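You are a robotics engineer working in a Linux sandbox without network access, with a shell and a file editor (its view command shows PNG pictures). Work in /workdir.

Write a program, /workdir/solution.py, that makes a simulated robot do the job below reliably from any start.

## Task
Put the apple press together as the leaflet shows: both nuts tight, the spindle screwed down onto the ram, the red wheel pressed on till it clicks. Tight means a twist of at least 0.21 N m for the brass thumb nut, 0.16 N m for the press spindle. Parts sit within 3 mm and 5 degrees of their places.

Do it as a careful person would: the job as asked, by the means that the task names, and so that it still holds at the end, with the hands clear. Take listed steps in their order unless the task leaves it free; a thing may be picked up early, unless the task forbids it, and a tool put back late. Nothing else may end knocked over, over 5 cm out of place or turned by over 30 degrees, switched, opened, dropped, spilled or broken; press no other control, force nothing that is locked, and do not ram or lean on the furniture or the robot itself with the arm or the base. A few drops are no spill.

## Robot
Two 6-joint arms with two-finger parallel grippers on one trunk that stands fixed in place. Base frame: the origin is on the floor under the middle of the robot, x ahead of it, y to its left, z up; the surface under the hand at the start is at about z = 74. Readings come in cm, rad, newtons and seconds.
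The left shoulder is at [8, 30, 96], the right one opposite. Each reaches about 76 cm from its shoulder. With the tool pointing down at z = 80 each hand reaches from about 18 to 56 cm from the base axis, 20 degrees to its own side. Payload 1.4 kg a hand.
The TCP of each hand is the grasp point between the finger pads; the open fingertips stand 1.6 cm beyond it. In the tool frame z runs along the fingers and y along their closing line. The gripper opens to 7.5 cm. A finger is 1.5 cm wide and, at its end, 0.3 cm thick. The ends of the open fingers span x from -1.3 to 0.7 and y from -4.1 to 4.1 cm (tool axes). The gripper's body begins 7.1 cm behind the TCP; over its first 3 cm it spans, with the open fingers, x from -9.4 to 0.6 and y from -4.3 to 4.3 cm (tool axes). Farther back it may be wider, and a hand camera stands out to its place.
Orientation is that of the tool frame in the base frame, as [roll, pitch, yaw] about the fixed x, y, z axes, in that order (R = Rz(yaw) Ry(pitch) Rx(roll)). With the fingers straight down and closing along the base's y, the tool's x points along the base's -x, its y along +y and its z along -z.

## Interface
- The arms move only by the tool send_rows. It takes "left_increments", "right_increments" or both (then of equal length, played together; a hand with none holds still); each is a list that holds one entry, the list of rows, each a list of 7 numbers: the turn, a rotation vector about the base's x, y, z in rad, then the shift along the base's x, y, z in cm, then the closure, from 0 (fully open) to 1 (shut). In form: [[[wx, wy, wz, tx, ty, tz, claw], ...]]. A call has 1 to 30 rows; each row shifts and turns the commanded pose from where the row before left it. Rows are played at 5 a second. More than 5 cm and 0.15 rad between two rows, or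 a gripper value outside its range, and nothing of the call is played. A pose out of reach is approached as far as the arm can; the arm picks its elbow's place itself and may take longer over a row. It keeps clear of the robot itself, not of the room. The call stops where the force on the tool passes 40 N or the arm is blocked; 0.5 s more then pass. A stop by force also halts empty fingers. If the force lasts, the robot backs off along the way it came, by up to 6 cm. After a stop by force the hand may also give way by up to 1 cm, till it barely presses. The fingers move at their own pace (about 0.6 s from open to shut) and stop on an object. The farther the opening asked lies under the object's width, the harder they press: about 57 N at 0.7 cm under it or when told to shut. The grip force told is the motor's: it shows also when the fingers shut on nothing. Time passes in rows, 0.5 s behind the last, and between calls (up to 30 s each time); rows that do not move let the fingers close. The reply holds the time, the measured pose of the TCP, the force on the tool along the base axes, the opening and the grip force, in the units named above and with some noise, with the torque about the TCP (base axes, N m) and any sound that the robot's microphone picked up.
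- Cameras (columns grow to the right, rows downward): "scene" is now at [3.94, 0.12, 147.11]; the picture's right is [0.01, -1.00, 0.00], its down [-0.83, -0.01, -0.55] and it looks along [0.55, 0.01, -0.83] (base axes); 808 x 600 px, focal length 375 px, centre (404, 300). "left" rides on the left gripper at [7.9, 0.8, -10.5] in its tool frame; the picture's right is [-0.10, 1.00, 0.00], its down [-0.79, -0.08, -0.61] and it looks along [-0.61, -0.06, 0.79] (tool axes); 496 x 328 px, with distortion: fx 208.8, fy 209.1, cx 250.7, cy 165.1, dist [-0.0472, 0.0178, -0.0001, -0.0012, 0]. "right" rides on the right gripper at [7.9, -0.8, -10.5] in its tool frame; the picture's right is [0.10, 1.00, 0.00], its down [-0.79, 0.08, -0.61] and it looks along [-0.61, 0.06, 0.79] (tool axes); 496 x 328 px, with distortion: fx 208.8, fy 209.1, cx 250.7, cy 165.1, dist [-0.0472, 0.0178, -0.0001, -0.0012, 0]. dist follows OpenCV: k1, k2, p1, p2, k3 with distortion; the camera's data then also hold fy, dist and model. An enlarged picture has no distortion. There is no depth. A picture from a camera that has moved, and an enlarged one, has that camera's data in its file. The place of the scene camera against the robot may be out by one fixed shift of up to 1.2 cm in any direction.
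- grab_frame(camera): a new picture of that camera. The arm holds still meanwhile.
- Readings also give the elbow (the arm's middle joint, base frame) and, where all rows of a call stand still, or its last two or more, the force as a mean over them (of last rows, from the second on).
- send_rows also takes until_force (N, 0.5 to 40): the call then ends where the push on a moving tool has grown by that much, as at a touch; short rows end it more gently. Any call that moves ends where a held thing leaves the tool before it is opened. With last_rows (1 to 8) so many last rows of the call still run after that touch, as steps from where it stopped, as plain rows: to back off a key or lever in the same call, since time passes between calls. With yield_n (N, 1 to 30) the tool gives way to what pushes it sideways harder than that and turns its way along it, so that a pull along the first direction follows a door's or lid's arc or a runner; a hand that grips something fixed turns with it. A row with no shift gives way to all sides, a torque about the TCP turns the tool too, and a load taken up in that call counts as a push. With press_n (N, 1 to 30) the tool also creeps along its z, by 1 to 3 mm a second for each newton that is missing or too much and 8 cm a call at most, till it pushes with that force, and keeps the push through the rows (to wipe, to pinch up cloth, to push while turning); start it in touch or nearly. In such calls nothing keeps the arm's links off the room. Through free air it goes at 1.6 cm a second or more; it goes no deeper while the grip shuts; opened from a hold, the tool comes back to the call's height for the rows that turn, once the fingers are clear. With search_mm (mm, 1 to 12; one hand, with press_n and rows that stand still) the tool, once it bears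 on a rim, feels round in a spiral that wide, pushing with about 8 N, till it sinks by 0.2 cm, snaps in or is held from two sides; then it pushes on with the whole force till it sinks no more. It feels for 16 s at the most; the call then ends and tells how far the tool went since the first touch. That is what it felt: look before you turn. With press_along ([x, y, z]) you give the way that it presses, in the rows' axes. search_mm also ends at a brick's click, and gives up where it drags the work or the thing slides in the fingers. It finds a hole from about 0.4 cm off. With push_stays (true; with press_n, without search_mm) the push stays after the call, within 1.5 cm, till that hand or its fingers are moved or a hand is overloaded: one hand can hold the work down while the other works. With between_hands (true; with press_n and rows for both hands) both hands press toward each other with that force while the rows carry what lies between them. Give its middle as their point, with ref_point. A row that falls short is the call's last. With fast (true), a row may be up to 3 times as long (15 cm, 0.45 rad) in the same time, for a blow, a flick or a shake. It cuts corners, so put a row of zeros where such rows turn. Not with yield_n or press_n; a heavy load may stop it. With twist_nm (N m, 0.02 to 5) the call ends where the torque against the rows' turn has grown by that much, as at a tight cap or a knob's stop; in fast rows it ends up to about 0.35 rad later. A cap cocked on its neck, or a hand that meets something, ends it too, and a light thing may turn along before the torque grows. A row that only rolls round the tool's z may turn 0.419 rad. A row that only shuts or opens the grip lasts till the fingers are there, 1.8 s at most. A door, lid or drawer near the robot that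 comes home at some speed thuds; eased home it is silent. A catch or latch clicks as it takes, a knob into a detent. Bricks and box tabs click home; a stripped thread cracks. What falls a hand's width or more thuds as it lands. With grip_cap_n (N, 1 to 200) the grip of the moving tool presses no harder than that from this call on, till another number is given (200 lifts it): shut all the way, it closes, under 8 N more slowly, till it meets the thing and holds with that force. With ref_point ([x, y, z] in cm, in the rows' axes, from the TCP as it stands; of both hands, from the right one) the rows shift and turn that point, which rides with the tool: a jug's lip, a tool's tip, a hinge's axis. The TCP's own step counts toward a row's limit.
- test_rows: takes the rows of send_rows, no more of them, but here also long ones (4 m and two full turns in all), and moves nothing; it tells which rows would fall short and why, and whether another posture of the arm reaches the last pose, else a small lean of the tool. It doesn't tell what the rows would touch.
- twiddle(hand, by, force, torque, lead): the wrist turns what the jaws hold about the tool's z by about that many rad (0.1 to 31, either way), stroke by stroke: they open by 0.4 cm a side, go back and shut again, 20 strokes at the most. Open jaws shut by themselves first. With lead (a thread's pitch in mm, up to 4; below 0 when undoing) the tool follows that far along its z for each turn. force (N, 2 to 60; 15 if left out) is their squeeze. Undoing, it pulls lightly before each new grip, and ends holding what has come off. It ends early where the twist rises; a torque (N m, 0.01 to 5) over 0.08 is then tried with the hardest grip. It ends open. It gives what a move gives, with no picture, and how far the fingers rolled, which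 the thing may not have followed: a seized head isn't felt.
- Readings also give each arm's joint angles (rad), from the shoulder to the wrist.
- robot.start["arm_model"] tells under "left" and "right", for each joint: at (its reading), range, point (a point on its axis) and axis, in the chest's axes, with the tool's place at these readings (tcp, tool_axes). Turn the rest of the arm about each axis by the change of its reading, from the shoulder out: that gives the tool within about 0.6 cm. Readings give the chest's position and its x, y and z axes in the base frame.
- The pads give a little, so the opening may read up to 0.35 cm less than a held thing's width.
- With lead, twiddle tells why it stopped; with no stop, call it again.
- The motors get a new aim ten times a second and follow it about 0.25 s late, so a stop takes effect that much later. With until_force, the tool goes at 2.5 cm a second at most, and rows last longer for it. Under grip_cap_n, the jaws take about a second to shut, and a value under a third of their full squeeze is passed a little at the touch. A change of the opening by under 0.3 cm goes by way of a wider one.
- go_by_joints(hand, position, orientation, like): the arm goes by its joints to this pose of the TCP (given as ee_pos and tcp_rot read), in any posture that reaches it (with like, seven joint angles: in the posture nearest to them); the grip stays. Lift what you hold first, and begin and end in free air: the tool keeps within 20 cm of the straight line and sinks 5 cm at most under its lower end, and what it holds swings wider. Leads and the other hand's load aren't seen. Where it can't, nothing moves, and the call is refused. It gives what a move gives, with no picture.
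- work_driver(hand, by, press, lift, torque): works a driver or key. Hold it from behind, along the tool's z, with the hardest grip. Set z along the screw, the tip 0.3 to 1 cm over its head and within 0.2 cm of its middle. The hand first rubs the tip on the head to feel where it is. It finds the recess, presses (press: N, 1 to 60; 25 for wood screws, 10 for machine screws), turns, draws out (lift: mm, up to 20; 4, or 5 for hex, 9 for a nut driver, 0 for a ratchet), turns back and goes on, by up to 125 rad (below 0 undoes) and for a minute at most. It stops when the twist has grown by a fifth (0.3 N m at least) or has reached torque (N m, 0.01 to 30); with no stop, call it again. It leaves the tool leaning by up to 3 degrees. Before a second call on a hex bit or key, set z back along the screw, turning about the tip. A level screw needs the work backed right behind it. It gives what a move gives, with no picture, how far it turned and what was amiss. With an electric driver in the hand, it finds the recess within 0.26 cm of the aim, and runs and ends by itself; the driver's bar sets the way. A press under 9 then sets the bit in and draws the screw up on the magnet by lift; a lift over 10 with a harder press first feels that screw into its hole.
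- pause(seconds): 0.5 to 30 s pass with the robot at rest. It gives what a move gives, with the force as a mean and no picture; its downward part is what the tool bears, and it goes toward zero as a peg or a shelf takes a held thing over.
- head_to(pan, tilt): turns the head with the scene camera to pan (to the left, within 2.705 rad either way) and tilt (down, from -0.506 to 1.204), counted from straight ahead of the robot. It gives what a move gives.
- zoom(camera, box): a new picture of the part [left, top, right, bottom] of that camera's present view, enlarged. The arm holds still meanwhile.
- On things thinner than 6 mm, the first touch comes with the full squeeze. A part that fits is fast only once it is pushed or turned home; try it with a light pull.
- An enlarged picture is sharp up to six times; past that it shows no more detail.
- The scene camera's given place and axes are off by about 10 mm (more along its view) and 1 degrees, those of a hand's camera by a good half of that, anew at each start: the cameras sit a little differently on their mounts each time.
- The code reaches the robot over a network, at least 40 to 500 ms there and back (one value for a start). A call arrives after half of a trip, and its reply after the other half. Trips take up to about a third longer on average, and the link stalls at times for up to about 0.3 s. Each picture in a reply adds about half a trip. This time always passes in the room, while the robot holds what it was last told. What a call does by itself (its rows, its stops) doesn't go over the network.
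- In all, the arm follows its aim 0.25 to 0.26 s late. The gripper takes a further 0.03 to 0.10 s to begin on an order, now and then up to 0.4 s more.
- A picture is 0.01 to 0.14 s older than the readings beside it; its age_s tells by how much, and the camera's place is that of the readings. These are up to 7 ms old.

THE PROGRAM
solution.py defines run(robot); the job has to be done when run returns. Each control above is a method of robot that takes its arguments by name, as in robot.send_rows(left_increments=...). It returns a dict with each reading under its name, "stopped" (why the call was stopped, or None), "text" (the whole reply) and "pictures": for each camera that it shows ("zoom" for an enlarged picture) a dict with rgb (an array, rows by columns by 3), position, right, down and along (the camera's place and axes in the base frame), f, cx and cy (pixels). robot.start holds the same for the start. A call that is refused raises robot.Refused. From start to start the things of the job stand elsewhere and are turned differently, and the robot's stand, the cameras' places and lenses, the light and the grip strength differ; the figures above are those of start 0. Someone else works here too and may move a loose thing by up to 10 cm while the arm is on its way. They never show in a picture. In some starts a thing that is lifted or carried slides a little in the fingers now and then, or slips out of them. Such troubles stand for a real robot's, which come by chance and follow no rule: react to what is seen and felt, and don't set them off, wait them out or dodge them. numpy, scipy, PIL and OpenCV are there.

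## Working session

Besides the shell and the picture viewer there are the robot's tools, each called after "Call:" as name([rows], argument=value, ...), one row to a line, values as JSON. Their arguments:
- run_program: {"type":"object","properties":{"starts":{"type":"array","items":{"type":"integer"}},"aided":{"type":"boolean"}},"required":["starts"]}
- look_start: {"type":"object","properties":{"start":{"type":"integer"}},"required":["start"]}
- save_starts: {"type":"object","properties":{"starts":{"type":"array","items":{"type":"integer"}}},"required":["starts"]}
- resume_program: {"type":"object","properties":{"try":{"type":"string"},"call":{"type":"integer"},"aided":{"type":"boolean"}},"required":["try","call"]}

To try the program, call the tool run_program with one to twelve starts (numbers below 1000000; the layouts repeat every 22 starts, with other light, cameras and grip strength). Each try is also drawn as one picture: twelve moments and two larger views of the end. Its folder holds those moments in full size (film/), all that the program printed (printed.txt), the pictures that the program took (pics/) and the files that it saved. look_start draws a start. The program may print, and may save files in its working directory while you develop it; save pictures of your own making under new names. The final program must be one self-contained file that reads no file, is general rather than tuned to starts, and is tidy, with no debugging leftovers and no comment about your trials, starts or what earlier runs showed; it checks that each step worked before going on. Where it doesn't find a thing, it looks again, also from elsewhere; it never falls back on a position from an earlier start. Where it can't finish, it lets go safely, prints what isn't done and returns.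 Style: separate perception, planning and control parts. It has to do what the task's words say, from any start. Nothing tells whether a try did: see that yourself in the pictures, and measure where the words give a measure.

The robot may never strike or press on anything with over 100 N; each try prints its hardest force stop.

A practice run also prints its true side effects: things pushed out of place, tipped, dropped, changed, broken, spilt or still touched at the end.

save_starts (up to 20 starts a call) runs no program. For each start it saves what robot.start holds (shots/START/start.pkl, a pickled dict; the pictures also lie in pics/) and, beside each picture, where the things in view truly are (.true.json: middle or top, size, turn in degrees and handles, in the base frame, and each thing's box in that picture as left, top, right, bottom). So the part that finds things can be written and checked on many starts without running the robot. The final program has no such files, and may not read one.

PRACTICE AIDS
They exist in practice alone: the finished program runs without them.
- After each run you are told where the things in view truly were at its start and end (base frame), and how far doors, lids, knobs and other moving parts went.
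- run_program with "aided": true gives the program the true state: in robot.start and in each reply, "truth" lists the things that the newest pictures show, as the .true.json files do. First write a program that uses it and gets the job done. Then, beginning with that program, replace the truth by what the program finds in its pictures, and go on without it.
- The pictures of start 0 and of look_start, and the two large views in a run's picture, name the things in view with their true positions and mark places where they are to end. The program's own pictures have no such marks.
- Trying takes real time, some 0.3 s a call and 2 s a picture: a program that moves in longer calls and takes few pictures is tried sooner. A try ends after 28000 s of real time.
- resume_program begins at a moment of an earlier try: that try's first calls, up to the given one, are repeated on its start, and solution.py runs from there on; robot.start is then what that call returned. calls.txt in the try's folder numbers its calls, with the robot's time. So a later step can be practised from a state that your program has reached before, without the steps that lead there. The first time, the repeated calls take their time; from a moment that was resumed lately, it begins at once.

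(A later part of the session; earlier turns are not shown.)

```bash
cd /workdir; cat src/82_grasps.py src/83_planner.py src/84_seats.py
```

```text
# =============================================================================
# Planning: grasps
# =============================================================================


class Grasp:
    """A pose of the tool in a part's frame: the fingertips meet at a point, leaning about their closing line.

    A grasp that is not firm serves only to move the part on the table.
    """

    def __init__(self, point, azimuth, lean, width, merit=0.0, firm=True):
        closing = heading(azimuth * DEG)
        approach = rot(closing * lean * DEG) @ -Z
        rotation = np.column_stack([np.cross(closing, approach), closing, approach])
        self.tool = pose(np.asarray(point) - rotation @ PINCH, rotation)
        self.lean, self.width, self.merit, self.firm = lean, width, merit, firm
        outline = gripper_outline(1, width)
        self.clears_table = np.min(apply(self.tool, outline.points)[:, 2] - outline.radii) > -0.2


def tool_rotation(azimuth, lean, roll=0.0):
    """The tool pointing down, leaning outward along an azimuth."""
    return rot(Z * azimuth) @ rot(Y * (np.pi - lean)) @ rot(Z * roll)


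def stave_grasps():
    for depth, merit in ((0.25, -0.6), (0.6, -0.25), (1.1, -0.1), (1.8, 0), (3.2, 0)):
        for lean in range(-80, 41, 10):
            point = (STAVE_LENGTH - depth) * Z
            yield Grasp(point, 90, lean, 2.4, merit - 0.004 * abs(lean))
            for aside in (0, -0.6 * np.sign(lean)) if abs(lean) > 15 else (0,):
                yield Grasp(point + aside * -Y, 0, lean, 1.0, merit - 0.004 * abs(lean) - 0.1 * abs(aside))
            if lean <= -40 and depth > 0.5:
                yield Grasp(point - 0.25 * X, 90, lean, 2.4, merit - 0.004 * abs(lean) - 0.3)


def hoop_grasps(wall, wall_merit):
    for lean, azimuth in itertools.product(range(-55, 31, 5), (90, 270)):
        for out, height, merit in ((7.7, 0.7, 0), (8.1, 0.8, -0.1), (8.4, 1.1, -0.4)):
            yield Grasp((out, 0, height), azimuth, lean, 0.96, merit)
    for azimuth in range(30, 151, 15):
        for lean, flip in itertools.product(range(-50, 31, 10), (0, 180)):
            yield Grasp((6.61 - wall / 2) * heading(azimuth * DEG) + 0.75 * Z, azimuth + flip, lean, wall, wall_merit)


def beam_grasps():
    for along, lean in itertools.product((-7, -4, 0, 4, 7), range(-60, 31, 5)):
        yield Grasp((along, 0, 1.2), 90, lean, 3.6, -0.07 * abs(along))
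    for azimuth, lean in itertools.product(range(0, 180, 15), range(0, 66, 8)):
        yield Grasp((0, 0, 3.25), azimuth, -lean, 2.96, -1.0)


def round_grasps(width, heights, azimuth=0):
    for (height, merit), lean in itertools.product(heights, [*range(-79, 21, 3), -51, -53, -54]):
        yield Grasp((0, 0, height), azimuth, lean, width, merit - 0.003 * abs(lean))


def nips(width, heights, leans, shorts):
    """Grasps that stop short of a round part's middle, for one that stands at the end of the arm's reach."""
    for height, lean, short in itertools.product(heights, leans, shorts):
        yield Grasp((0, short, height), 0, -lean, width, -0.5 - 0.9 * short, firm=False)


GRASPS = {
    "stave": list(stave_grasps()),
    "black hoop": list(hoop_grasps(0.26, -0.3)),
    "flanged hoop": list(hoop_grasps(1.41, -0.8)),
    "ram": list(round_grasps(2.96, [(7.6, 0), (8.4, -0.1), (5.5, -0.1)])),
    "beam": list(beam_grasps()),
    "nut": [*round_grasps(3.08, [(1.1, 0), (1.4, -0.3)]), *nips(3.08, (1.2, 1.4), range(48, 53), (0.5, 0.9, 1.25))],
    "spindle": [*round_grasps(3.18, [(8.0, 0)]), *round_grasps(3.18, [(8.0, -0.1)], 30)],
    "wheel": [*round_grasps(3.18, [(1.6, 0), (1.95, -0.2)]), *nips(3.18, (1.95,), range(50, 56), (0.5, 1.0, 1.4))],
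}
TURNING_GRASPS = {"nut": [Grasp(1.1 * Z, 0, -lean, 3.08, -0.003 * lean) for lean in (35, 45, 55, 65)],
                  "spindle": [Grasp(8.1 * Z, 30, -lean, 3.2, -0.003 * lean) for lean in (40, 50, 60, 70)]}


def symmetries(kind, fallen=False):
    """The turns that leave a thing looking the same; a fallen stave may also be taken by its other end."""
    turns = np.array([upright(0, 0, 0, yaw) for yaw in np.arange(0, 359 * DEG, PERIODS[kind] or 12 * DEG)])
    return np.vstack([turns, pose(STAVE_LENGTH * Z, rot(X * np.pi)) @ turns]) if fallen and kind == "stave" else turns


class Station:
    """Where a part is picked up or put down, and the ways there: offsets of the part, from the last to the first.

    The fingers need some room beyond the part's width. The part may be let go
    early, by some cm above its place, at some cost. Where it goes into or onto
    something, it enters at some depth above, within some tolerance sideways.
    """

    TURNS = {"stave": 0.6 * DEG, "beam": 0.4 * DEG, "black hoop": 1.5 * DEG, "flanged hoop": 1.5 * DEG}

    def __init__(self, kind, where, ways, room, early=((0.0, 0.0),), depth=0.0, within=0.07):
        self.kind, self.where, self.ways, self.room, self.early = kind, where, ways, room, early
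        self.depth, self.within, self.turn = depth, within, self.TURNS.get(kind, 10 * DEG)
        self.thread, self.snaps = None, False


class Choice:
    """The best way to use one grasp at one station."""

    def __init__(self, rating, where, way, early):
        self.rating, self.where, self.way, self.early = rating, where, way, early


class Transfer:
    """One arm takes a part from where it is to a station."""

    def __init__(self, arm, part, grasp, source, get, station, put):
        self.arm, self.part, self.grasp = arm, part, grasp
        self.source, self.get, self.station, self.put = source, get, station, put
        self.rating = grasp.merit + get.rating + put.rating


class Sweep:
    """One arm turns a part by some angle with each stroke, beginning with the grasp at a pose."""

    ROOM = 2.0

    def __init__(self, rating, arm, grasp, where, angle):
        self.rating, self.arm, self.grasp, self.where, self.angle = rating, arm, grasp, where, angle


def resting_place(kind, where):
    """The station of a part that rests, or is to rest, on the table or in the rack."""
    if kind == "stave":
        in_rack = where[2, 3] > TABLE_TOP + 0.3 and tilt_of(where) < 0.5
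        return Station(kind, where, [[5 * Z]], 1.2, depth=in_rack * (RACK_TOP - RACK_SLOTS[0][2]))
    return Station(kind, where, [[4 * Z] if kind in ("ram", "spindle") else [4 * Z, 10 * Z]], 1.6)


# =============================================================================
# Planning: which arm takes which part where, and with which grasp
# =============================================================================

def best_of(moves):
    return max((move for move in moves if move is not None), key=lambda move: move.rating, default=None)


def favourites(choices, count=14):
    """The better half of the choices that also serve on the table, thinned out evenly."""
    ranked = sorted((grasp for grasp in choices if grasp.clears_table), key=lambda grasp: -choices[grasp].rating - grasp.merit)
    ranked = ranked[:max(count, len(ranked) // 2)]
    return {grasp: choices[grasp] for grasp in ranked[::max(len(ranked) // count, 1)]}


class Planner:
    """Rates grasps by reach and room: 0 is at ease, -2 is awkward."""

    OTHER_WAY, REGRASP, AWKWARD = 0.5, 0.8, -2.3

    def __init__(self, rig, world):
        self.rig, self.world = rig, world
        self.failed = []

    def _distrust(self, arm, grasp):
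        """What a grasp loses for being like those that have failed."""
        return 0.4 * sum(arm is its_arm and grasp.width == its.width and abs(grasp.lean - its.lean) <= 10 for its_arm, its in self.failed)

    @staticmethod
    def _reach(arm, tools, offsets):
        """Joint angles for tool poses at some offsets, and the poses' ratings for reach alone."""
        qs, margins = arm.calibration.inverse(np.array([pose(offset) @ tools for offset in offsets]))
        margin = margins.min(0)
        rating = -1.2 * ramp(margin, 0.25, 0) ** 2 - 0.05 * np.sum(qs[0, ..., 4:] ** 2, -1)
        return qs, np.where(margin > 0.015, rating, -np.inf)

    def _rate(self, space, tools, offsets, ratings):
        """Lowers the ratings of tool poses that lack room or reach at some offsets, to -inf for impossible ones."""
        qs, reach = self._reach(space.arm, tools, offsets)
        gap = np.where(np.isfinite(reach + ratings), np.inf, -1.0)
        for q in qs:
            alive = np.flatnonzero(gap > 0.05)
            if len(alive):
                gap[alive] = np.minimum(gap[alive], space.gaps(q[alive], floor=0.25))
        room = -1.5 * ramp(gap, 0.6, 0) ** 2 - 0.3 * ramp(gap, 2, 0)
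        return np.where(gap > 0.05, np.minimum(reach + room, ratings), -np.inf)

    def choices(self, arm, kind, station, obstacles, grasps=None):
        """For each grasp that serves at a station: the best of the part's symmetric poses."""
        grasps = [grasp for grasp in GRASPS[kind] if grasp.firm or not station.depth] if grasps is None else grasps
        wheres = station.where @ symmetries(kind, tilt_of(station.where) > 0.8)
        found = {}
        for width in {grasp.width for grasp in grasps}:
            alike = [grasp for grasp in grasps if grasp.width == width]
            tools = (wheres @ np.array([grasp.tool for grasp in alike])[:, None]).reshape(-1, 4, 4)
            space = Space(arm, obstacles, width + station.room)
            ways = np.array([self._rate(space, tools, way, np.zeros(len(tools))) - self.OTHER_WAY * number
                             for number, way in enumerate(station.ways)])
            for early, cost in station.early:
                ratings = self._rate(space, tools, [early * Z], ways.max(0)).reshape(len(alike), -1) - cost
                for grasp, row, best_ways in zip(alike, ratings, ways.argmax(0).reshape(ratings.shape)):
                    k, rating = row.argmax(), row.max() - self._distrust(arm, grasp) / 2
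                    if rating > (found[grasp].rating if grasp in found else -np.inf):
                        found[grasp] = Choice(rating, wheres[k], station.ways[best_ways[k]], early)
        return found

    def ease(self, kind, station, obstacles, grasps=None):
        """The best rating that any arm gets at a station; grasps may be given for each arm."""
        return max((choice.rating + grasp.merit for arm in self.rig.arms
                    for grasp, choice in self.choices(arm, kind, station, obstacles, grasps and grasps[arm]).items()), default=-9)

    def direct(self, parts, station):
        """The best way to take one of some like parts to a station in one go, or None."""
        moves = []
        for arm in self.rig.arms:
            nearest = sorted(parts, key=lambda part: np.linalg.norm(part.position[:2] - arm.chain.origin[:2]))
            puts = self.choices(arm, parts[0].kind, station, self.world.obstacles(nearest[0]))
            for part in nearest[:5] if puts else ():
                source = resting_place(part.kind, part.pose)
                gets = self.choices(arm, part.kind, source, self.world.obstacles(part), list(puts))
                moves += [Transfer(arm, part, grasp, source, get, station, puts[grasp]) for grasp, get in gets.items()]
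        return best_of(moves)

    def by_way_of(self, wheres, part, seat, later=()):
        """The best way to set a part down in one of some poses, from where it can go on to its seat, or None.

        Later bodies will stand in the way by the time that it goes on.
        """
        kind, source, now = part.kind, resting_place(part.kind, part.pose), self.world.obstacles(part)
        gets = {arm: favourites(self.choices(arm, kind, source, now)) for arm in self.rig.arms}
        puts = {arm: favourites(self.choices(arm, kind, seat, now + list(later))) for arm in self.rig.arms}
        room = self._room(kind, wheres, now)
        detour = np.linalg.norm(wheres[:, :2, 3] - part.position[:2], axis=1) \
            + 2 * np.linalg.norm(wheres[:, :2, 3] - seat.where[:2, 3], axis=1)
        bonus = np.where(room > 2.5, 0.03 * room, -np.inf) - 0.003 * detour
        hope = self._hope(kind, wheres, gets) + np.maximum(self._hope(kind, wheres, puts), -6) + bonus
        moves = []
        for k in [k for k in np.argsort(-hope)[:24] if np.isfinite(hope[k]) and any(puts.values())]:
            station = resting_place(kind, wheres[k])
            move = best_of(Transfer(arm, part, grasp, source, gets[arm][grasp], station, put) for arm in self.rig.arms
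                           for grasp, put in self.choices(arm, kind, station, now, list(gets[arm])).items())
            if move is not None:
                onward = [get.rating + grasp.merit + puts[arm][grasp].rating for arm in self.rig.arms
                          for grasp, get in self.choices(arm, kind, station, now + list(later), list(puts[arm])).items()]
                move.rating = 0.6 * move.rating + max(onward, default=-6) + bonus[k] - self.REGRASP
                moves.append(move)
        return best_of(moves)

    @staticmethod
    def _room(kind, wheres, obstacles):
        """The free room round a part in each of some resting poses; a slot in the rack counts as roomy."""
        room = clearance(obstacles, carry(wheres, part_outline(kind).points[::3]), 0, 12)
        return np.where(wheres[:, 2, 3] > TABLE_TOP + 0.3, 12, room)

    def refuge(self, arm):
        """A station and a choice for setting down what an arm holds, just as it lies in the hand; None if there is none."""
        kind, obstacles, grasp = arm.held.kind, self.world.obstacles(), copy.copy(arm.grasp)
        grasp.tool = inv(arm.held.local)
        wheres = self.world.resting_poses(kind)
        room = self._room(kind, wheres, obstacles)
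        hope = self._hope(kind, wheres, {arm: {grasp: Choice(0, None, None, 0)}}) + np.where(room > 2.5, 0.03 * room, -np.inf) \
            - 0.004 * np.linalg.norm(wheres[:, :2, 3] - arm.pose[:2, 3], axis=1)
        for k in [k for k in np.argsort(-hope)[:60] if np.isfinite(hope[k])]:
            station = resting_place(kind, wheres[k])
            for choice in self.choices(arm, kind, station, obstacles, [grasp]).values():
                return station, choice
        return None

    def _hope(self, kind, wheres, choices):
        """For each pose of a part, the best rating that some grasps might get there if nothing were in the way."""
        hope = np.full(len(wheres), -np.inf)
        alike = wheres[:, None] @ symmetries(kind)[::1 if PERIODS[kind] else 3]
        for arm, own in choices.items():
            for grasp, choice in own.items():
                reach = self._reach(arm, alike @ grasp.tool, [0 * Z, 8 * Z])[1].max(1)
                hope = np.maximum(hope, reach + choice.rating + grasp.merit)
        return hope

    def next_move(self, parts, seat):
        """The best next move toward filling a seat with one of some like parts, or None."""
        move = self.direct(parts, seat)
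        if move is None or move.rating < self.AWKWARD:
            wheres = self.world.resting_poses(seat.kind)
            move = best_of([move] + [self.by_way_of(wheres, part, seat) for part in parts[:2]])
        return move

    def blocker(self, parts, seat):
        """The loose part that most hinders filling a seat, if there is one."""
        def ease(*except_for):
            obstacles = self.world.obstacles(*parts, *except_for)
            return self.ease(seat.kind, seat, obstacles) \
                + max(self.ease(seat.kind, resting_place(seat.kind, part.pose), obstacles) for part in parts[:2])

        spots = np.array([seat.where[:2, 3]] + [part.position[:2] for part in parts[:2]])
        near = [other for other in self.world.obstacles(*parts) if not other.fitted and other.kind != "stave"
                and np.linalg.norm(spots - other.position[:2], axis=1).min() < 28]
        needed = ease() + 0.7
        gains = {other: ease(other) for other in near}
        return max((other for other in near if gains[other] > needed), key=gains.get, default=None)

    def shut_in(self, part, later):
        """Whether a part would be much harder to take once some later bodies stand in the press."""
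        source, now = resting_place(part.kind, part.pose), self.world.obstacles(part)
        then = self.ease(part.kind, source, now + later)
        return then < -0.9 and self.ease(part.kind, source, now) > then + 0.3

    def aside(self, part, seat, later):
        """The best way to set a part down where it is out of the way of the work, or None."""
        wheres = self.world.resting_poses(part.kind)
        offsets = wheres[:, :2, 3] - self.world.one("press").position[:2]
        apart = np.linalg.norm(wheres[:, :2, 3] - part.position[:2], axis=1) > 10
        return self.by_way_of(wheres[apart & (offsets[:, 1] < -23)], part, seat, later)

    def sweep(self, part, seat):
        """The best way to turn a part clockwise on its seat, stroke by stroke, or None."""
        step, count = 4 * DEG, 90
        wheres = np.array([seat.where @ upright(0, 0, 0, -k * step) for k in range(count)])
        sweeps = []
        for arm, grasp in itertools.product(self.rig.arms, TURNING_GRASPS[part.kind]):
            space = Space(arm, self.world.obstacles(part), grasp.width + Sweep.ROOM)
            ratings = np.tile(self._rate(space, wheres @ grasp.tool, [0 * Z, (seat.thread.travel + 1) * Z], np.zeros(count)), 2)
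            for first, length in itertools.product(range(count), range(8, 40)):
                rating = 0.07 * length + ratings[first:first + length + 1].min() + grasp.merit
                if np.isfinite(rating):
                    sweeps.append(Sweep(rating, arm, grasp, wheres[first], length * step))
        return best_of(sweeps)

    def stave_order(self, seats, staves):
        """The order in which to fill the pockets: the one that can best be filled last is taken out first."""
        fixed = [body for body in self.world.obstacles() if body.fitted]
        usable = {}
        for arm in self.rig.arms:
            nearest = min(staves, key=lambda stave: np.linalg.norm(stave.position - arm.chain.origin))
            usable[arm] = list(self.choices(arm, "stave", resting_place("stave", nearest.pose), fixed)) or None
        stand_ins = {seat: Part("stave", seat.where) for seat in seats}
        order = []
        while stand_ins:
            order.insert(0, max(stand_ins, key=lambda seat: self.ease(
                "stave", seat, fixed + [part for other, part in stand_ins.items() if other is not seat], usable)))
            del stand_ins[order[0]]
        return order


# =============================================================================
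# Planning: where each part belongs
# =============================================================================

class Thread:
    """A screw thread: its pitch and travel, the twist (N m) to tighten it by, and a grip (N) that slips not far above that."""

    def __init__(self, pitch, travel, twist, grip):
        self.pitch, self.travel, self.twist, self.grip = pitch, travel, twist, grip


THREADS = {"nut": Thread(0.125, 0.75, 0.36, 38), "spindle": Thread(0.4, 1.65, 0.3, 28)}


class Seat(Station):
    """A part's place in the press. It may lie on the axis of another part, its carrier."""

    def __init__(self, kind, where, depth, within, ways=None, room=0.8, early=((0.0, 0.0),), carrier=None):
        ways = ways or [[(depth + 2.5) * Z], [(depth + 1.5) * Z - 2 * X]]
        super().__init__(kind, where, [[(depth + 0.8) * Z] + way for way in ways], room, early, depth, within)
        self.thread, self.snaps, self.carrier = THREADS.get(kind), kind == "wheel", carrier
        self.part, self.tight = None, False

    @property
    def done(self):
        return self.part is not None and (self.tight or self.thread is None)

    def holds(self, part):
        """Whether a part sits here, if only loosely on the thread."""
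        offset = part.position - self.where[:3, 3]
        yaw = wrap(yaw_of(part.pose) - yaw_of(self.where), PERIODS[self.kind]) if self.kind in self.TURNS else 0
        return part.kind == self.kind and np.linalg.norm(offset[:2]) < 0.4 and tilt_of(part.pose) < 4 * DEG and abs(yaw) < 3.5 * DEG \
            and -0.5 < offset[2] < 0.27 + (self.thread.travel + 0.1 if self.thread else 0)


def stave_seats(press):
    seats = []
    for number in range(12):
        where = press.pose @ upright(0, 0, 0, number * 30 * DEG) @ pose((POCKET_RADIUS, 0, POCKET_FLOOR))
        ways = [[1.2 * where[:3, 0] + height * Z for height in (3.4, 11.5)], [3.4 * Z - 3.5 * where[:3, 0]]]
        seats.append(Seat("stave", where, RING_TOP - POCKET_FLOOR, 0.07, ways, 0.4, ((0, 0), (0.7, 0.15), (1.2, 0.4), (1.5, 0.8))))
    return seats


def other_seats(press):
    """The seats of all parts but the staves, in the leaflet's order."""
    def at(height, y=0.0, yaw=0.0):
        return press.pose @ upright(0, y, height, yaw)

    stave_top = POCKET_FLOOR + STAVE_LENGTH
    spindle_tip = RING_TOP + RAM_HEIGHT + 0.1
    wheel_foot = spindle_tip + HEX_TOP + 0.2
    return [Seat("black hoop", at(RING_TOP), stave_top - RING_TOP, 0.07, early=((0, 0), (0.7, 0.2), (1.5, 0.5), (2.5, 1.0))),
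            Seat("flanged hoop", at(stave_top - 1.4), 1.4, 0.07),
            Seat("ram", at(RING_TOP), stave_top + 0.2 - RING_TOP, 0.1, early=((0, 0), (0.6, 0.4))),
            Seat("beam", at(POST_TOP, yaw=90 * DEG), STUD_TOP - POST_TOP, 0.06, early=((0, 0), (0.6, 0.3), (1.2, 0.7))),
            *[Seat("nut", at(POST_TOP + BEAM_HEIGHT, side * POST_Y), STUD_TOP - POST_TOP - BEAM_HEIGHT, 0.06,
                   early=((THREADS["nut"].travel, 0),)) for side in (-1, 1)],
            Seat("spindle", at(spindle_tip), POST_TOP + BUSH_TOP - spindle_tip, 0.08,
                 early=((THREADS["spindle"].travel, 0),), carrier="beam"),
            Seat("wheel", at(wheel_foot), spindle_tip + PIN_TOP - wheel_foot, 0.06, carrier="spindle")]
```

```bash
cd /workdir; cat src/50_models.py src/55_world.py src/75_sight.py
```

```text
# =============================================================================
# Shapes of the parts (origin: middle of the underside) and of the grippers
# =============================================================================

TABLE_TOP = 74.0
RING_TOP, POCKET_FLOOR, POCKET_RADIUS = 6.0, 4.0, 5.6
POST_Y, POST_TOP, STUD_TOP = 10.8, 17.5, 21.7
STAVE_LENGTH, HOOP_HEIGHT, BEAM_HEIGHT, BUSH_TOP = 10.0, 1.6, 2.6, 3.2
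RAM_HEIGHT, NUT_HEIGHT, HEX_BOTTOM, HEX_TOP, PIN_TOP = 9.8, 1.7, 7.3, 8.95, 10.3
RACK_TOP, FOOT_TOP = 2.8, 0.63
LEAFLET_LEAN = pose((0, 0, 0.2), rot(Y * 31 * DEG))
LEAFLET_REDS = [(16.3, 4.6), (15.3, 5), (14.3, 4.6), (-12.6, 5.7), (-12.6, 4.2), (-11.9, 5), (-13.3, 5), (-8.9, 6.4), (-8.9, 3.4),
                (-16.3, 6.4), (-16.3, 3.4), (2.6, 8), (0.3, 2.5), (4.8, 3.9), (13.2, 20), (17.9, 21.6), (15.3, 20.5)]
RACK_SLOTS = [(x, y, 0.6) for x in (-5.2, 0, 5.2) for y in (-6.3, -2.1, 2.1, 6.3)]


def press_frame():
    """Tray, spout, feet and posts of the base."""
    solids = [Tube(RED, 8.58, 3.0, 5.2, 8.1), Tube(RED, 8.2, 3.0, 3.6), box(RED, (-11.6, -8.1), (-1.08, 1.08), (3.3, 4.68))]
    for side in (-1, 1):
        at = pose((0, side * POST_Y, 0))
        solids += [Tube(STEEL, 0.79, 3.73, POST_TOP - 0.04, at=at), Tube(STEEL, 0.38, POST_TOP - 0.04, STUD_TOP - 0.04, at=at),
                   box(RED, (-1.85, 1.85), (side * 8.1, side * 12.54), (0, 3.73)),
                   box(RED, (-6.89, 6.89), (side * 9.29, side * 12.54), (0, FOOT_TOP))]
    return solids


def press_ring():
    """The ring of twelve pockets round the steel plate."""
    top, slope, slot = RING_TOP - 0.05, np.tan(15 * DEG), 1.235
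    solids = [prism(STEEL, circle(5.08 / np.cos(15 * DEG), 12, 15 * DEG), top - 0.05, top),
              prism(RED, circle(5.07 / np.cos(15 * DEG), 12, 15 * DEG), 3.5, top - 0.05)]
    wall = [(r, side * slope * r) for r in (6.14, 6.76) for side in (-1, 1)]
    wedge = [(slot / slope, slot), (6.16, slot), rot(Z * 30 * DEG) @ (6.16, -slot, 0)]
    for number in range(12):
        solids += [prism(RED, outline, 3.5, top, upright(0, 0, 0, number * 30 * DEG)) for outline in (wall, wedge)]
    return solids


def hoop_solids(material, lip=None):
    top = HOOP_HEIGHT - 0.07
    solids = [Tube(material, 6.61, 0, top, 6.35)]
    solids += [box(material, (side * 6.56, side * 9.0), (-0.48, 0.48), (0, top)) for side in (-1, 1)]
    return solids + ([Tube(material, 6.59, top - 0.1, top - 0.001, lip)] if lip else [])


def beam_solids():
    top = BEAM_HEIGHT - 0.05
    holes = [Tube(BLACK, 0.47, top, top + 0.005, at=pose((side * POST_Y, 0, 0))) for side in (-1, 1)]
    return [box(WOOD, (-12.8, 12.8), (-1.8, 1.8), (0, top)), Tube(BRASS, 1.48, top, BUSH_TOP - 0.08, 0.775)] + holes


SHAPES = {
    "table": [box(TABLE, (15, 110), (-85, 85), (-4, 0))],
    "press": press_frame() + press_ring(),
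    "leaflet": [box(ROOM, (0, 0.3), (-21, 21), (0, 30), LEAFLET_LEAN)],
    "rack": [box(WOOD, (-7.17, 7.17), (-9.24, 9.24), (0, RACK_TOP))],
    "block": [box(WOOD, (-2.2, 2.2), (-2.2, 2.2), (0, 3.3)), Tube(BLACK, 0.65, 3.3, 3.305)],
    "stave": [box(WOOD, (-0.495, 0.495), (-1.18, 1.18), (0.01, STAVE_LENGTH - 0.02), bevel=0.12)],
    "black hoop": hoop_solids(BLACK),
    "flanged hoop": hoop_solids(STEEL, 5.2),
    "ram": [Tube(WOOD, 4.89, 0, 1.4), Tube(WOOD, 1.48, 1.4, 9.2), Tube(BRASS, 1.16, 9.2, RAM_HEIGHT - 0.08)],
    "beam": beam_solids(),
    "nut": [Tube(BRASS, 1.545, 0.57, NUT_HEIGHT - 0.08), Tube(BRASS, 1.47, 0.5, NUT_HEIGHT, 0.47), Tube(BRASS, 0.885, 0.04, 0.5)],
    "spindle": [Tube(STEEL, 0.54, 0, 3.4), Tube(STEEL, 0.68, 3.4, HEX_BOTTOM),
                prism(STEEL, circle(1.38 / np.cos(30 * DEG), 6), HEX_BOTTOM, HEX_TOP - 0.04),
                Tube(STEEL, 0.55, HEX_TOP - 0.04, PIN_TOP - 0.06)],
    "wheel": [Tube(RED, 3.98, 0, 0.79), Tube(RED, 1.59, 0.79, 2.36)],
}
BULK = {"press": press_frame() + [Tube(RED, 6.95, 0, RING_TOP)],
        "leaflet": [Hull(ROOM, [(x, y, z) for y in (-21.5, 21.5) for x, z in ((-0.7, 0), (15, 26.8), (17, 26.8), (17, 0))])]}
# The least turn about its upright axis after which a thing looks the same; 0 for a round one.
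PERIODS = {"press": 360 * DEG, "leaflet": 360 * DEG, "rack": 180 * DEG, "block": 90 * DEG, "stave": 180 * DEG,
           "black hoop": 180 * DEG, "flanged hoop": 180 * DEG, "beam": 180 * DEG, "spindle": 60 * DEG, "ram": 0, "nut": 0, "wheel": 0}
WEIGHTS = {"stave": 0.17, "black hoop": 1.8, "flanged hoop": 2.1, "ram": 1.3, "beam": 2.0, "nut": 0.9, "spindle": 1.5, "wheel": 1.5}


def lying(kind, turn):
    """How a thing rests on a table after a turn (rotation vector in degrees), with its middle over the origin."""
    where = pose(rotation=rot(np.multiply(turn, DEG)))
    points = apply(where, np.vstack([solid.edges(1e3 * Z, 0.2)[0] for solid in SHAPES[kind]]))
    return shifted(where, -np.append((points.min(0) + points.max(0))[:2] / 2, points[:, 2].min()))


FALLEN = {kind: [lying(kind, turn) for turn in turns] for kind, turns in {
    "stave": [(0, 90, 0), (90, 0, 0)], "black hoop": [], "flanged hoop": [(180, 0, 0)], "ram": [(0, 113.5, 0)],
    "beam": [(90, 0, 0)], "nut": [(0, 40, 0), (0, 90, 0), (180, 0, 0)], "spindle": [(0, 81.8, 0)], "wheel": [(180, 0, 0)]}.items()}

# Cross-sections of a finger: z, inner y, outer y, front x inside and outside, back x.
FINGER = np.array([(1.5, 0.0, 0.288, 0.7, 0.74, -0.49), (-1.0, 0.057, 0.75, 0.91, 0.65, -2.68),
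                   (-5.47, 0.38, 2.547, 0.894, 0.69, -6.85), (-6.32, 0.514, 2.35, 0.62, 0.75, -8.7)])
ROLL_AXIS = -4.4
CAMERA_BOX = np.array([9.05, 0.9, -11.95])


def finger_solids(sign):
    sections = [[(front, sign * inner, z), (edge, sign * outer, z), (back, sign * inner, z), (back + 0.03, sign * outer * 0.97, z)]
                for z, inner, outer, front, edge, back in FINGER]
    return [Hull(ROBOT, a + b) for a, b in zip(sections, sections[1:])]


def carriage_solids(sign, in_front):
    slide = (-1.75, 0.62) if in_front else (-9.4, -7.0)
    return [box(ROBOT, (-8.7, 0.62), (sign * 0.5, sign * 2.35), (-7.5, -6.32)),
            box(ROBOT, slide, (-sign * 3.48, sign * 0.5), (-7.5, -6.32))]


def palm_solids(side):
    return [box(ROBOT, (-9.3, 0.3), (-4.15, 4.15), (-9.0, -7.4)), Tube(ROBOT, 2.85, -19, -9, at=pose((ROLL_AXIS, 0, 0))),
            box(ROBOT, (-9.45, -6.9), (-1.45, 1.45), (-12, -9)),
            Tube(ROBOT, 1.6, -1.6, 1.6, at=pose(CAMERA_BOX * (1, side, 1))),
            rod(np.array([-1, 0.2 * side, -12]), CAMERA_BOX * (1, side, 1), 0.7)]


class Outline:
    """Spheres that stand for a moving thing in clearance checks."""

    def __init__(self, spheres):
        spheres = np.array(spheres, float).reshape(-1, 4)
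        self.points, self.radii = spheres[:, :3], spheres[:, 3]

    def __add__(self, other):
        return Outline(np.column_stack([np.vstack([self.points, other.points]), np.append(self.radii, other.radii)]))

    def moved(self, where):
        return Outline(np.column_stack([apply(where, self.points), self.radii]))

    def grown(self, margin):
        return Outline(np.column_stack([self.points, self.radii + margin]))


def string_of(a, b, radius, spacing):
    """Spheres in a row from a to b."""
    count = int(np.ceil(np.linalg.norm(np.subtract(b, a)) / spacing)) + 1
    return [(*point, radius) for point in np.linspace(a, b, count)]


@functools.lru_cache(maxsize=None)
def gripper_outline(side, width):
    """The gripper at an opening. The parts far from the fingertips carry a wider margin."""
    spheres = []
    for z in (1.38, 0.9, 0.4, -0.1, -0.6, -1.2, -1.9, -2.7, -3.6, -4.5, -5.4, -6.8):
        inner, outer, front, _, back = (np.interp(-z, -FINGER[:, 0], FINGER[:, k]) for k in range(1, 6))
        radius = (outer - inner) / 2
        for sign in (-1, 1):
            y = sign * (width / 2 + inner + radius)
            spheres += string_of((front - 0.7 * radius, y, z), (back + 0.7 * radius, y, z),
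                                 radius + 0.04 * max(-z - 1, 0), max(1.3 * radius, 0.45))
    slide = max(4.15, width / 2 + 2.3) - 1.0
    for x in (-8.5, -6.4, -4.4, -2.4, -0.3):
        spheres += string_of((x, -3.2, -8.0), (x, 3.2, -8.0), 1.5, 1.7)
    for x in (-8.5, -0.3):
        spheres += string_of((x, -slide, -7.2), (x, slide, -7.2), 1.3, 1.3)
    camera = CAMERA_BOX * (1, side, 1)
    spheres += string_of((ROLL_AXIS, 0, -11), (ROLL_AXIS, 0, -17), 3.6, 2.1) + [(-8.2, 0, -10.6, 2.6), (*camera, 2.2)]
    return Outline(spheres + string_of((-1, 0.2 * side, -12), camera, 1.1, 1.3))


@functools.lru_cache(maxsize=None)
def part_outline(kind):
    eye = np.array([0, 0, 1e3])
    points = np.vstack([solid.edges(eye, 0.9)[0] for solid in SHAPES[kind]])
    if kind in ("ram", "spindle"):
        points = np.vstack([points, [sphere[:3] for sphere in string_of((0, 0, 0), (0, 0, 9), 0, 1)]])
    return Outline(np.column_stack([points, np.zeros(len(points))]))


# =============================================================================
# The world model
# =============================================================================

FIXTURES = ("press", "rack", "block", "leaflet")
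STAVE_PLAY = 0.15


class Setback(Exception):
    """A step did not go as planned; it may be tried again after a fresh look."""


class Part(Body):
    """One thing on the table. It is fitted if it is where it is to stay, and askew if it rests in no regular way."""

    def __init__(self, kind, where, name=None, cov=None):
        super().__init__(name or kind, SHAPES.get(kind, []), where, cov=cov)
        self.kind = kind
        self.fitted, self.askew, self.merit = kind in FIXTURES, False, 0.0


def distances(body, points, limit):
    """Distance from each point to a body; where it is more than limit, only that is certain."""
    solids = BULK.get(body.name, body.solids)
    local = apply(inv(body.pose), points)
    low, high = np.min([s.low for s in solids], 0), np.max([s.high for s in solids], 0)
    result = np.maximum(low - local, local - high).max(1)
    near = np.flatnonzero(result < limit)
    if len(near):
        result[near] = np.min([solid.distance(local[near]) for solid in solids], 0)
    return result + (STAVE_PLAY if body.name == "stave" else 0)


def clearance(obstacles, points, radii, enough=3.0):
    """The least gap between the obstacles and each set of spheres (points: sets x spheres x 3)."""
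    flat = points.reshape(-1, 3)
    radii = np.broadcast_to(radii, points.shape[:-1]).ravel()
    gaps = np.full(len(flat), float(enough))
    floor = flat[:, 2] - radii - enough
    for body in obstacles:
        middle, reach = body.bounds()
        near = np.flatnonzero(floor < middle[2] + reach[2])
        near = near[np.all(np.abs(flat[near, :2] - middle[:2]) < reach[:2] + (radii[near] + enough)[:, None], 1)]
        if len(near):
            gaps[near] = np.minimum(gaps[near], distances(body, flat[near], radii[near] + enough) - radii[near])
    return gaps.reshape(points.shape[:-1]).min(-1)


class World:
    """Everything that is known to stand on the table."""

    def __init__(self):
        self.table = Part("table", pose(Z * TABLE_TOP))
        self.parts = []
        self.floor = np.zeros((0, 3))

    def all(self, kind):
        return [part for part in self.parts if part.kind == kind]

    def one(self, kind):
        return next(iter(self.all(kind)), None)

    def loose(self, kind=None):
        return [part for part in self.parts if not part.fitted and kind in (None, part.kind)]

    def free_slots(self):
        """The poses that staves would have in the rack's empty slots."""
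        slots = [self.one("rack").pose @ pose(slot) for slot in RACK_SLOTS]
        return [slot for slot in slots if all(np.linalg.norm(stave.position - slot[:3, 3]) > 2 for stave in self.all("stave"))]

    def obstacles(self, *except_for):
        """The bodies that stand still, that is, are in no hand."""
        return [body for body in self.parts if body.parent is None and body not in except_for]

    def places(self):
        """Points within the arms' reach on which a part may stand: on the table, or on a foot of the press."""
        points = grid((18, 84), (-75, 75), 0.5)
        points = points[np.hypot(points[:, 0] - 6, np.abs(points[:, 1]) - 30) < 80]
        points[distances(self.one("press"), points + 0.3 * Z, 1) < 0, 2] += FOOT_TOP
        return points

    def resting_poses(self, kind):
        """Poses in which a part could stand on the open table, other parts not considered, or in the rack."""
        size = np.linalg.norm(part_outline(kind).points[:, :2], axis=1).max() + 1.5
        spots = grid((24, 68), (-60, 60), 4.0)
        rims = (spots[:, None] + circle(size, 12)).reshape(-1, 3)
        spots = spots[(KDTree(self.floor).query(rims)[0] < 1).reshape(len(spots), -1).all(1)]
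        poses = [upright(*spot, yaw) for spot in spots for yaw in np.arange(0, max(PERIODS[kind] - DEG, DEG), 30 * DEG)]
        return np.array(poses + (self.free_slots() if kind == "stave" else []))


# =============================================================================
# Perception: looking with the cameras
# =============================================================================

class Sight:
    """Takes pictures and fits the world model to them."""

    def __init__(self, rig, world):
        self.rig, self.world = rig, world
        self.head = None

    def bodies(self):
        return [self.world.table] + self.world.parts + [body for arm in self.rig.arms for body in arm.bodies()]

    def unhidden(self, eye, points, *except_for):
        """Which of some points no standing body hides from an eye."""
        return cast(self.world.obstacles(*except_for), eye, unit(points - eye))[0] > np.linalg.norm(points - eye, axis=1)

    def _zoom(self, name, frame):
        return self.rig.robot.zoom(camera=name, box=[float(value) for value in frame])["pictures"]["zoom"]

    def aim_head(self, pan, tilt):
        """Turn the head; gives a first panorama from there."""
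        self.rig.take(self.rig.robot.head_to(pan=pan, tilt=tilt))
        self.head = Camera("scene", self.rig.robot.start["pictures"]["scene"], np.eye(4))
        return self.panorama(first=True)

    def panorama(self, first=False):
        """The whole table, put together from six enlarged pictures of the head camera."""
        tile = self.head.size / 3
        tiles = [[self._zoom("scene", [*corner, *(corner + tile)]) for corner in tile * [(k, row) for k in range(3)]]
                 for row in (0.4, 1.4)]
        view = View(dict(tiles[0][0], rgb=np.vstack([np.hstack([t["rgb"] for t in row]) for row in tiles])), self.head)
        if first:
            self.head.local = camera_pose(tiles[0][0])
            self.head.balance(view, grid((38, 80), (-50, 50), 1.5))
        return view

    def head_view(self, points, border=1.0):
        return View(self._zoom("scene", self.head.frame_round(points, border, 6)), self.head)

    def hand_view(self, arm, points=None, border=1.0):
        frame = [0, 0, *arm.camera.size] if points is None else arm.camera.frame_round(points, border, 4)
        picture = self._zoom(arm.name, frame)
        reading = camera_pose(picture) @ inv(arm.mount)
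        if np.linalg.norm(reading[:3, 3] - arm.reading[:3, 3]) > 0.07:
            arm.take_pose(reading)
        return View(picture, arm.camera)

    def fit_mount(self, arm):
        """Find where the camera truly sits on the hand, from the outlines of the fingers."""
        tips = [apply(finger.pose, [(0.7, 0, 1.5), (0.9, 0, -4)]) for finger in arm.fingers]
        view = self.hand_view(arm, np.vstack(tips), 1.5)
        fit = Fit([view], arm.fingers, self.bodies(), [arm.camera], passes=4)
        good = min(fit.support.values()) > 0.5
        if good:
            arm.camera.cov = fit.covariance(arm.camera) + spread(0.15, 0.03)
        else:
            fit.undo()
        return good

    def fix(self, arm, views, landmarks, loose=(), before=None, needed=0.5):
        """Fit the hand's pose and the loose things to the views; keeps the result only if the pictures bear it out."""
        fit = Fit(views, [*landmarks, *loose], self.bodies(), [arm.hand, *loose])
        in_view = [body for body in landmarks if fit.expected[body] > 60 or not loose]
        fit.good = all(fit.support[body] > needed and fit.seen[body] > 12 for body in loose) \
            and (not in_view or any(fit.support[body] > needed and fit.seen[body] > 30 for body in in_view))
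        if not fit.good:
            fit.undo()
            return fit
        if before:
            fit.recall(*before)
        for body in loose:
            body.cov = fit.covariance(body) + spread(0.1, 0.02)
        arm.calibration.learn(arm.read, arm.slack, arm.pose, fit.covariance(arm.hand))
        arm.estimate()
        return fit
```

```bash
cd /workdir; cat src/57_search.py src/77_survey.py
```

```text
# =============================================================================
# Perception: finding things anywhere on the table
# =============================================================================

def grid(xs, ys, step, height=TABLE_TOP):
    x, y = np.meshgrid(np.arange(xs[0], xs[1] + 1e-6, step), np.arange(ys[0], ys[1] + 1e-6, step))
    return np.column_stack([x.ravel(), y.ravel(), np.full(x.size, height)])


def disc(radius):
    return cv2.getStructuringElement(cv2.MORPH_ELLIPSE, (2 * radius + 1, 2 * radius + 1))


@functools.lru_cache(maxsize=None)
def marks_of(kind):
    """Points on a thing and the material that a picture from above shows at each."""
    if kind == "leaflet":
        return apply(LEAFLET_LEAN, [(0, y, z) for y, z in LEAFLET_REDS]), np.full(len(LEAFLET_REDS), RED)
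    bodies = [Body(kind, SHAPES[kind])] + [Body("stave", SHAPES["stave"], pose(slot)) for slot in RACK_SLOTS if kind == "rack"]
    middle, reach = bodies[0].bounds()
    random = np.random.default_rng(0)
    points, materials = [], []
    for eye in middle + circle(40, 6) + 55 * Z:
        aims = middle + reach * random.uniform(-1, 1, (300, 3))
        if "hoop" in kind:
            aims[:20] = [random.uniform(lug.low, lug.high) for lug in SHAPES[kind][1:3] * 10]
        rays = unit(aims - eye)
        depth, material = cast(bodies, eye, rays)[:2]
        chosen = np.isfinite(depth) & ((material == RED) | (kind != "press"))
        points.append(eye + rays[chosen] * (depth[chosen, None] + 0.1))
        materials.append(material[chosen])
    order = random.permutation(sum(map(len, points)))[:160]
    return np.vstack(points)[order], np.concatenate(materials)[order]


class Clues:
    """What a view shows of each material that the known bodies don't account for."""

    STEP = 2

    def __init__(self, view):
        self.view = view
        size = tuple(int(n) for n in view.size // self.STEP)
        smooth = cv2.GaussianBlur(view.image.mean(2), (0, 0), 1.1)
        slope = np.hypot(cv2.Sobel(smooth, cv2.CV_32F, 1, 0), cv2.Sobel(smooth, cv2.CV_32F, 0, 1)) / 8
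        busy = cv2.resize(ramp(slope, 0.011, 0.022), size, interpolation=cv2.INTER_AREA)
        busy = cv2.morphologyEx(cv2.dilate(busy, disc(1)), cv2.MORPH_CLOSE, disc(3))
        colours = cv2.resize(view.image, size, interpolation=cv2.INTER_AREA)
        self.odds = material_odds(colours)
        self.odds[ROOM] = self.odds[ROBOT] = 1
        self.grey = self.odds[TABLE].copy()
        self.odds[TABLE] *= (1 - busy) * ramp(np.ptp(colours, axis=2), 0.12, 0.07) * ramp(colours.mean(2), 0.35, 0.5)
        self.shown = self.odds[:BLACK + 1].copy()
        self.shown[STEEL] *= np.maximum(busy, ramp(colours.mean(2), 0.6, 0.5))
        self.depth = np.full(size[::-1], np.inf)
        self.table = self._table_outline()
        self.known = np.where(self.table, TABLE, ROOM)
        self.gains = None

    def _table_outline(self):
        plain = cv2.morphologyEx((self.odds[TABLE] > 0.6).astype(np.uint8), cv2.MORPH_OPEN, disc(4))
        count, labels, sizes, _ = cv2.connectedComponentsWithStats(plain)
        points = grid((38, 80), (-50, 50), 1.5)
        votes = np.bincount(labels[self._cells(points[self.view.shows(points)])[0]], minlength=count)
        votes[0] = 0
        outline = np.zeros_like(plain)
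        if votes.any():
            table = np.isin(labels, np.flatnonzero(votes > 0.03 * votes.max()))
            cv2.fillConvexPoly(outline, cv2.convexHull(cv2.findNonZero(table.astype(np.uint8))), 1)
        return outline > 0

    def _cells(self, points):
        pixels, depth = self.view.project(points)
        cells = np.clip((pixels + 0.5) / self.STEP, 0, np.array(self.depth.shape[::-1]) - 1).astype(int)
        return (cells[..., 1], cells[..., 0]), np.where(np.all(np.abs(pixels + 0.5 - (cells + 0.5) * self.STEP) < 2, -1), depth, np.inf)

    def explain(self, bodies):
        eye, along = self.view.camera.position, self.view.camera.pose[:3, 2]
        for body in bodies:
            (rows, columns), _ = self._cells(corners_of(body))
            window = np.s_[rows.min():rows.max() + 1, columns.min():columns.max() + 1]
            rows, columns = np.mgrid[window]
            rays = self.view.rays((np.column_stack([columns.ravel(), rows.ravel()]) + 0.5) * self.STEP - 0.5)
            depth, material = cast([body], eye, rays)[:2]
            depth = (depth * np.abs(rays @ along)).reshape(rows.shape)
            self.known[window] = np.where(depth < self.depth[window], material.reshape(rows.shape), self.known[window])
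            self.depth[window] = np.minimum(depth, self.depth[window])
        self.gains = None

    def gain(self, points, materials):
        """From 1, where a point would explain something new, to -1, where the picture speaks against it."""
        if self.gains is None:
            explained = np.max([cv2.dilate((self.known == m).astype(np.uint8), disc(3)) * odds for m, odds in enumerate(self.odds)], 0)
            standing = np.isfinite(self.depth).astype(np.uint8)
            explained = np.maximum(explained, (cv2.dilate(standing, disc(6)) - standing) * self.grey)
            self.gains = self.shown * (1 - explained) - 0.8 * (1 - self.shown)
        cells, depth = self._cells(points)
        return np.where((depth > 3) & (depth < self.depth[cells] + 0.3), self.gains[(materials, *cells)], 0)

    def on_table(self, points):
        """Whether some points lie on the table, with nothing unknown on them."""
        cells, depth = self._cells(points)
        plain = (self.odds[TABLE][cells] > 0.5) | (cv2.dilate(np.isfinite(self.depth).astype(np.uint8), disc(6))[cells] > 0)
        return np.isfinite(depth) & self.table[cells] & plain


def likely_poses(clues, kind, rest, places, count):
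    """The places and yaws at which a thing, resting in some way, explains the most, with their scores."""
    points, materials = marks_of(kind)
    points = apply(rest, points)
    period = PERIODS[kind] if rest[2, 2] > 0.99 else 2 * np.pi
    size = np.linalg.norm(points[:, :2], axis=1).max()
    yaws = np.arange(0, max(period, 1e-6), np.clip(0.9 / size, 3 * DEG, 30 * DEG))

    def scores(spots, turns, chosen):
        turned_points = np.einsum("nij,pj->npi", rot(np.outer(yaws, Z)), points[chosen]).astype(np.float32)
        where = places[spots, None].astype(np.float32) + turned_points[turns]
        return sum(clue.gain(where, materials[chosen]).mean(1) for clue in clues)

    spots, turns = (index.ravel() for index in np.mgrid[:len(places), :len(yaws)])
    for used, kept in ((4, 40000), (16, 2000), (160, 2000)):
        score = scores(spots, turns, slice(used))
        best = np.argsort(-score)[:kept]
        spots, turns, score = spots[best], turns[best], score[best]
    found = []
    while len(found) < count and len(score) and score[0] > 0.08:
        found.append((score[0], upright(*places[spots[0]], yaws[turns[0]]) @ rest))
        apart = (np.linalg.norm(places[spots] - places[spots[0]], axis=1) > max(1.2, 0.3 * size)) \
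            | (np.abs(wrap(yaws[turns] - yaws[turns[0]], max(period, 1e-6))) > 25 * DEG)
        spots, turns, score = spots[apart], turns[apart], score[apart]
    return found


def resting_spread(part, shift, turn):
    """Covariance of a thing that can only slide and turn on what it stands on."""
    if part.askew:
        return spread(max(turn, 2), max(shift, 0.2))
    is_round = not PERIODS[part.kind] and tilt_of(part.pose) < 0.1
    return spread((0.05, 0.05, 0 if is_round else turn), (shift, shift, 0.01))


def find(kind, clues, bodies, places, rests=(np.eye(4),), count=4):
    """The best fitting thing of a kind that the clues hold, or None."""
    guesses = sorted((guess for rest in rests for guess in likely_poses(clues, kind, rest, places, count)), key=lambda g: -g[0])
    best, best_merit = None, 0
    for score, where in guesses[:2 * count]:
        if score < 0.45 * guesses[0][0] or best_merit > 1.25 * score + 0.5:
            break
        part = Part(kind, where)
        part.cov = resting_spread(part, 0.5, 12 if kind == "spindle" else 7)
        fit = Fit([clue.view for clue in clues], [part], bodies + [part], [part], passes=2)
        points, materials = marks_of(kind)
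        score = sum(clue.gain(apply(part.pose, points), materials).mean() for clue in clues)
        part.merit = score + fit.support[part]
        if score > 0.12 and fit.support[part] > 0.55 and fit.seen[part] > 12 and part.merit > best_merit:
            best, best_merit = part, part.merit
    return best


# =============================================================================
# Perception: the survey of the table
# =============================================================================

KIT = ("beam", "ram", "wheel", "black hoop", "flanged hoop", "nut", "nut", "spindle") + ("stave",) * 12


class Survey:
    """Finds the things on the table and keeps the world model up to date."""

    def __init__(self, sight):
        self.sight, self.world = sight, sight.world

    def missing(self):
        kinds = list(KIT)
        for part in self.world.parts:
            if part.kind in kinds:
                kinds.remove(part.kind)
        return kinds

    def clues_in(self, view):
        clues = Clues(view)
        clues.explain([body for body in self.sight.bodies() if body is not self.world.table])
        return clues

    # -- the first look -------------------------------------------------------

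    def first(self, view):
        """Find all that a panorama shows; this also fixes the head camera against the table."""
        self.world.parts = []
        clues = Clues(view)
        press = self._find_fixture(clues, "press", grid((30, 75), (-35, 35), 1.0), spread((0.02, 0.02, 4), (1.5, 1.5, 0.01)))
        self._find_fixture(clues, "leaflet", grid((press.position[0] + 8, 100), (-40, 40), 0.7), spread((0, 1.5, 3), (0.8, 0.8, 0.1)))
        self._find_fixture(clues, "rack", grid((18, 75), (-60, 60), 0.8), spread((0.02, 0.02, 4), (1, 1, 0.01)))
        for kind in ("beam", "ram", "block", "wheel", "black hoop", "flanged hoop", "nut", "nut", "spindle"):
            self._add(find(kind, [clues], self.sight.bodies(), self.world.places()), [clues])
        self._refit_all(view)
        for stave in self.world.all("stave"):
            stave.attach(None)
        points = grid((14, 84), (-75, 75), 1.0)
        self.world.floor = points[clues.on_table(points)]

    def _find_fixture(self, clues, kind, places, cov):
        guesses = likely_poses([clues], kind, np.eye(4), places, 1)
        if not guesses:
            raise Setback(f"the {kind} is not to be seen")
        part, head = Part(kind, guesses[0][1], cov=cov), self.sight.head
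        staves = [Part("stave", part.pose @ pose(slot)) for slot in RACK_SLOTS if kind == "rack"]
        for stave in staves:
            stave.attach(part)
        self.world.parts += [part] + staves
        targets, free = [part] + staves, [part]
        if kind == "press":
            head.cov, free = spread((1, 1, 0), (0, 0, 1.5)), [part, head]
        elif kind == "rack":
            press = self.world.one("press")
            press.cov, targets, free = resting_spread(press, 0.5, 0.3), targets + [press], [part, head, press]
        fit = Fit([clues.view], targets, self.sight.bodies(), free, passes=4)
        if head in free:
            head.cov = fit.covariance(head)
        if fit.support[part] < 0.5 and kind != "leaflet":
            raise Setback(f"the {kind} is not clearly seen")
        clues.explain([part] + staves)
        return part

    def _refit_all(self, view):
        head, bodies = self.sight.head, self.sight.bodies()
        targets = [part for part in self.world.parts if part.kind != "leaflet"]
        free = [part for part in targets if part.parent is None]
        for last in (False, True):
            for part in free:
                part.cov = resting_spread(part, 1, 2)
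            head.cov = spread((1, 1, 0), (0, 0, 1.5))
            fit = Fit([view], targets, bodies, [head] + free, passes=2, seek=False)
            weak = [part for part in free if fit.support[part] < 0.9]
            if last or not weak:
                break
            for part in weak:
                part.cov = resting_spread(part, 0.5, 4)
                Fit([view], [target for target in targets if part in target.lineage()], bodies, [part], passes=2)

    # -- keeping up to date ---------------------------------------------------

    def _still_there(self, part, view):
        """Fit a part anew; False if the view shows that it has gone. A part that is mostly hidden is left as it was."""
        if part.kind == "stave" and not part.askew and tilt_of(part.pose) < 0.1:
            part.cov = spread(1.2, (0.05, 0.05, 0.02))
        else:
            part.cov = spread((0.3, 0.3, 1), (0.1, 0.1, 0.02)) if part.fitted else resting_spread(part, 0.3, 2)
        fit = Fit([view], [part], self.sight.bodies(), [part], passes=2)
        in_view = self._in_view(part, view)
        (fit.support[part]<.8 or in_view<.5) and print('  there?',part.kind,part.position.round(1),'%.2f/%d vis %.2f'%(fit.support[part],fit.expected[part],in_view))
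        telling = fit.expected[part] > 18 and in_view > 0.3
        if not telling or fit.support[part] < 0.7 or part.kind == "stave":
            fit.undo()
        return not telling or fit.support[part] > (0.4 if part.fitted else 0.55)

    def undisturbed(self):
        """A glance at the loose things on the table: whether those that the arms leave in view have stayed put."""
        eye = self.sight.head.position
        loose = [part for part in self.world.loose() if part.kind != "stave"
                 and not any(arm.near_sight_line(eye, corners_of(part)) for arm in self.sight.rig.arms)]
        view = self.sight.head_view(np.vstack([corners_of(part) for part in loose])) if loose else None
        return all(self._still_there(part, view) for part in loose)

    def refresh(self, doubtful, likely):
        """With the arms out of view: drop the doubtful parts that have gone, and look for all that is missing."""
        view = self.sight.panorama()
        for part in [part for part in doubtful if not self._still_there(part, view)]:
            self.world.parts.remove(part)
        if self.missing():
            self.search([self.clues_in(view)], likely)

    def search(self, clues, likely=()):
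        """Look for the missing parts: in some likely places (kind and pose) and in the rack, then all over the table."""
        for kind in self.missing():
            slots = self.world.free_slots() if kind == "stave" else []
            part = self._find_at(kind, clues, [where for its_kind, where in likely if its_kind == kind] + slots)
            part = part or self._find_anywhere(kind, clues)
            print('  search',kind,part and (part.position.round(1),round(tilt_of(part.pose)/DEG),part.merit,part.askew))
            self._add(part, clues)

    def _find_at(self, kind, clues, wheres):
        """A part that stands in one of some places, perhaps too high or leaning."""
        found = []
        for where in wheres:
            part = Part(kind, where, cov=spread((2.5, 2.5, 3), (0.15, 0.15, 0.7)))
            fit = Fit([clue.view for clue in clues], [part], self.sight.bodies() + [part], [part], passes=2)
            part.merit, part.askew = 0.5 + fit.support[part], abs(part.position[2] - where[2, 3]) > 0.3
            if fit.support[part] > 0.7 and fit.seen[part] > 18:
                found.append(part)
        return max(found, key=lambda part: part.merit, default=None)

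    def _find_anywhere(self, kind, clues):
        """A part that stands upright or, if that fits clearly better and lies in full view, a fallen one."""
        part = find(kind, clues, self.sight.bodies(), self.world.places())
        if part is None or part.merit < 1.4:
            fallen = find(kind, clues, self.sight.bodies(), self.world.places(), FALLEN[kind])
            if fallen and fallen.merit > max(1.3, part.merit + 0.15 if part else 0) and self._in_view(fallen, clues[0].view) > 0.7:
                return fallen
        return part

    def _in_view(self, part, view):
        """The share of a part that no other standing body hides."""
        return np.mean(self.sight.unhidden(view.camera.position, apply(part.pose, part_outline(part.kind).points), part))

    def _add(self, part, clues):
        if part is not None:
            self.world.parts.append(part)
            for clue in clues:
                clue.explain([part])

    def hidden_spots(self):
        """Points just above the table that the head camera cannot see."""
        points = self.world.floor[::3] + 0.8 * Z
        points = points[clearance(self.world.obstacles(), points[:, None], 1.0) > 0]
        return points[~self.sight.unhidden(self.sight.head.position, points)]
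```

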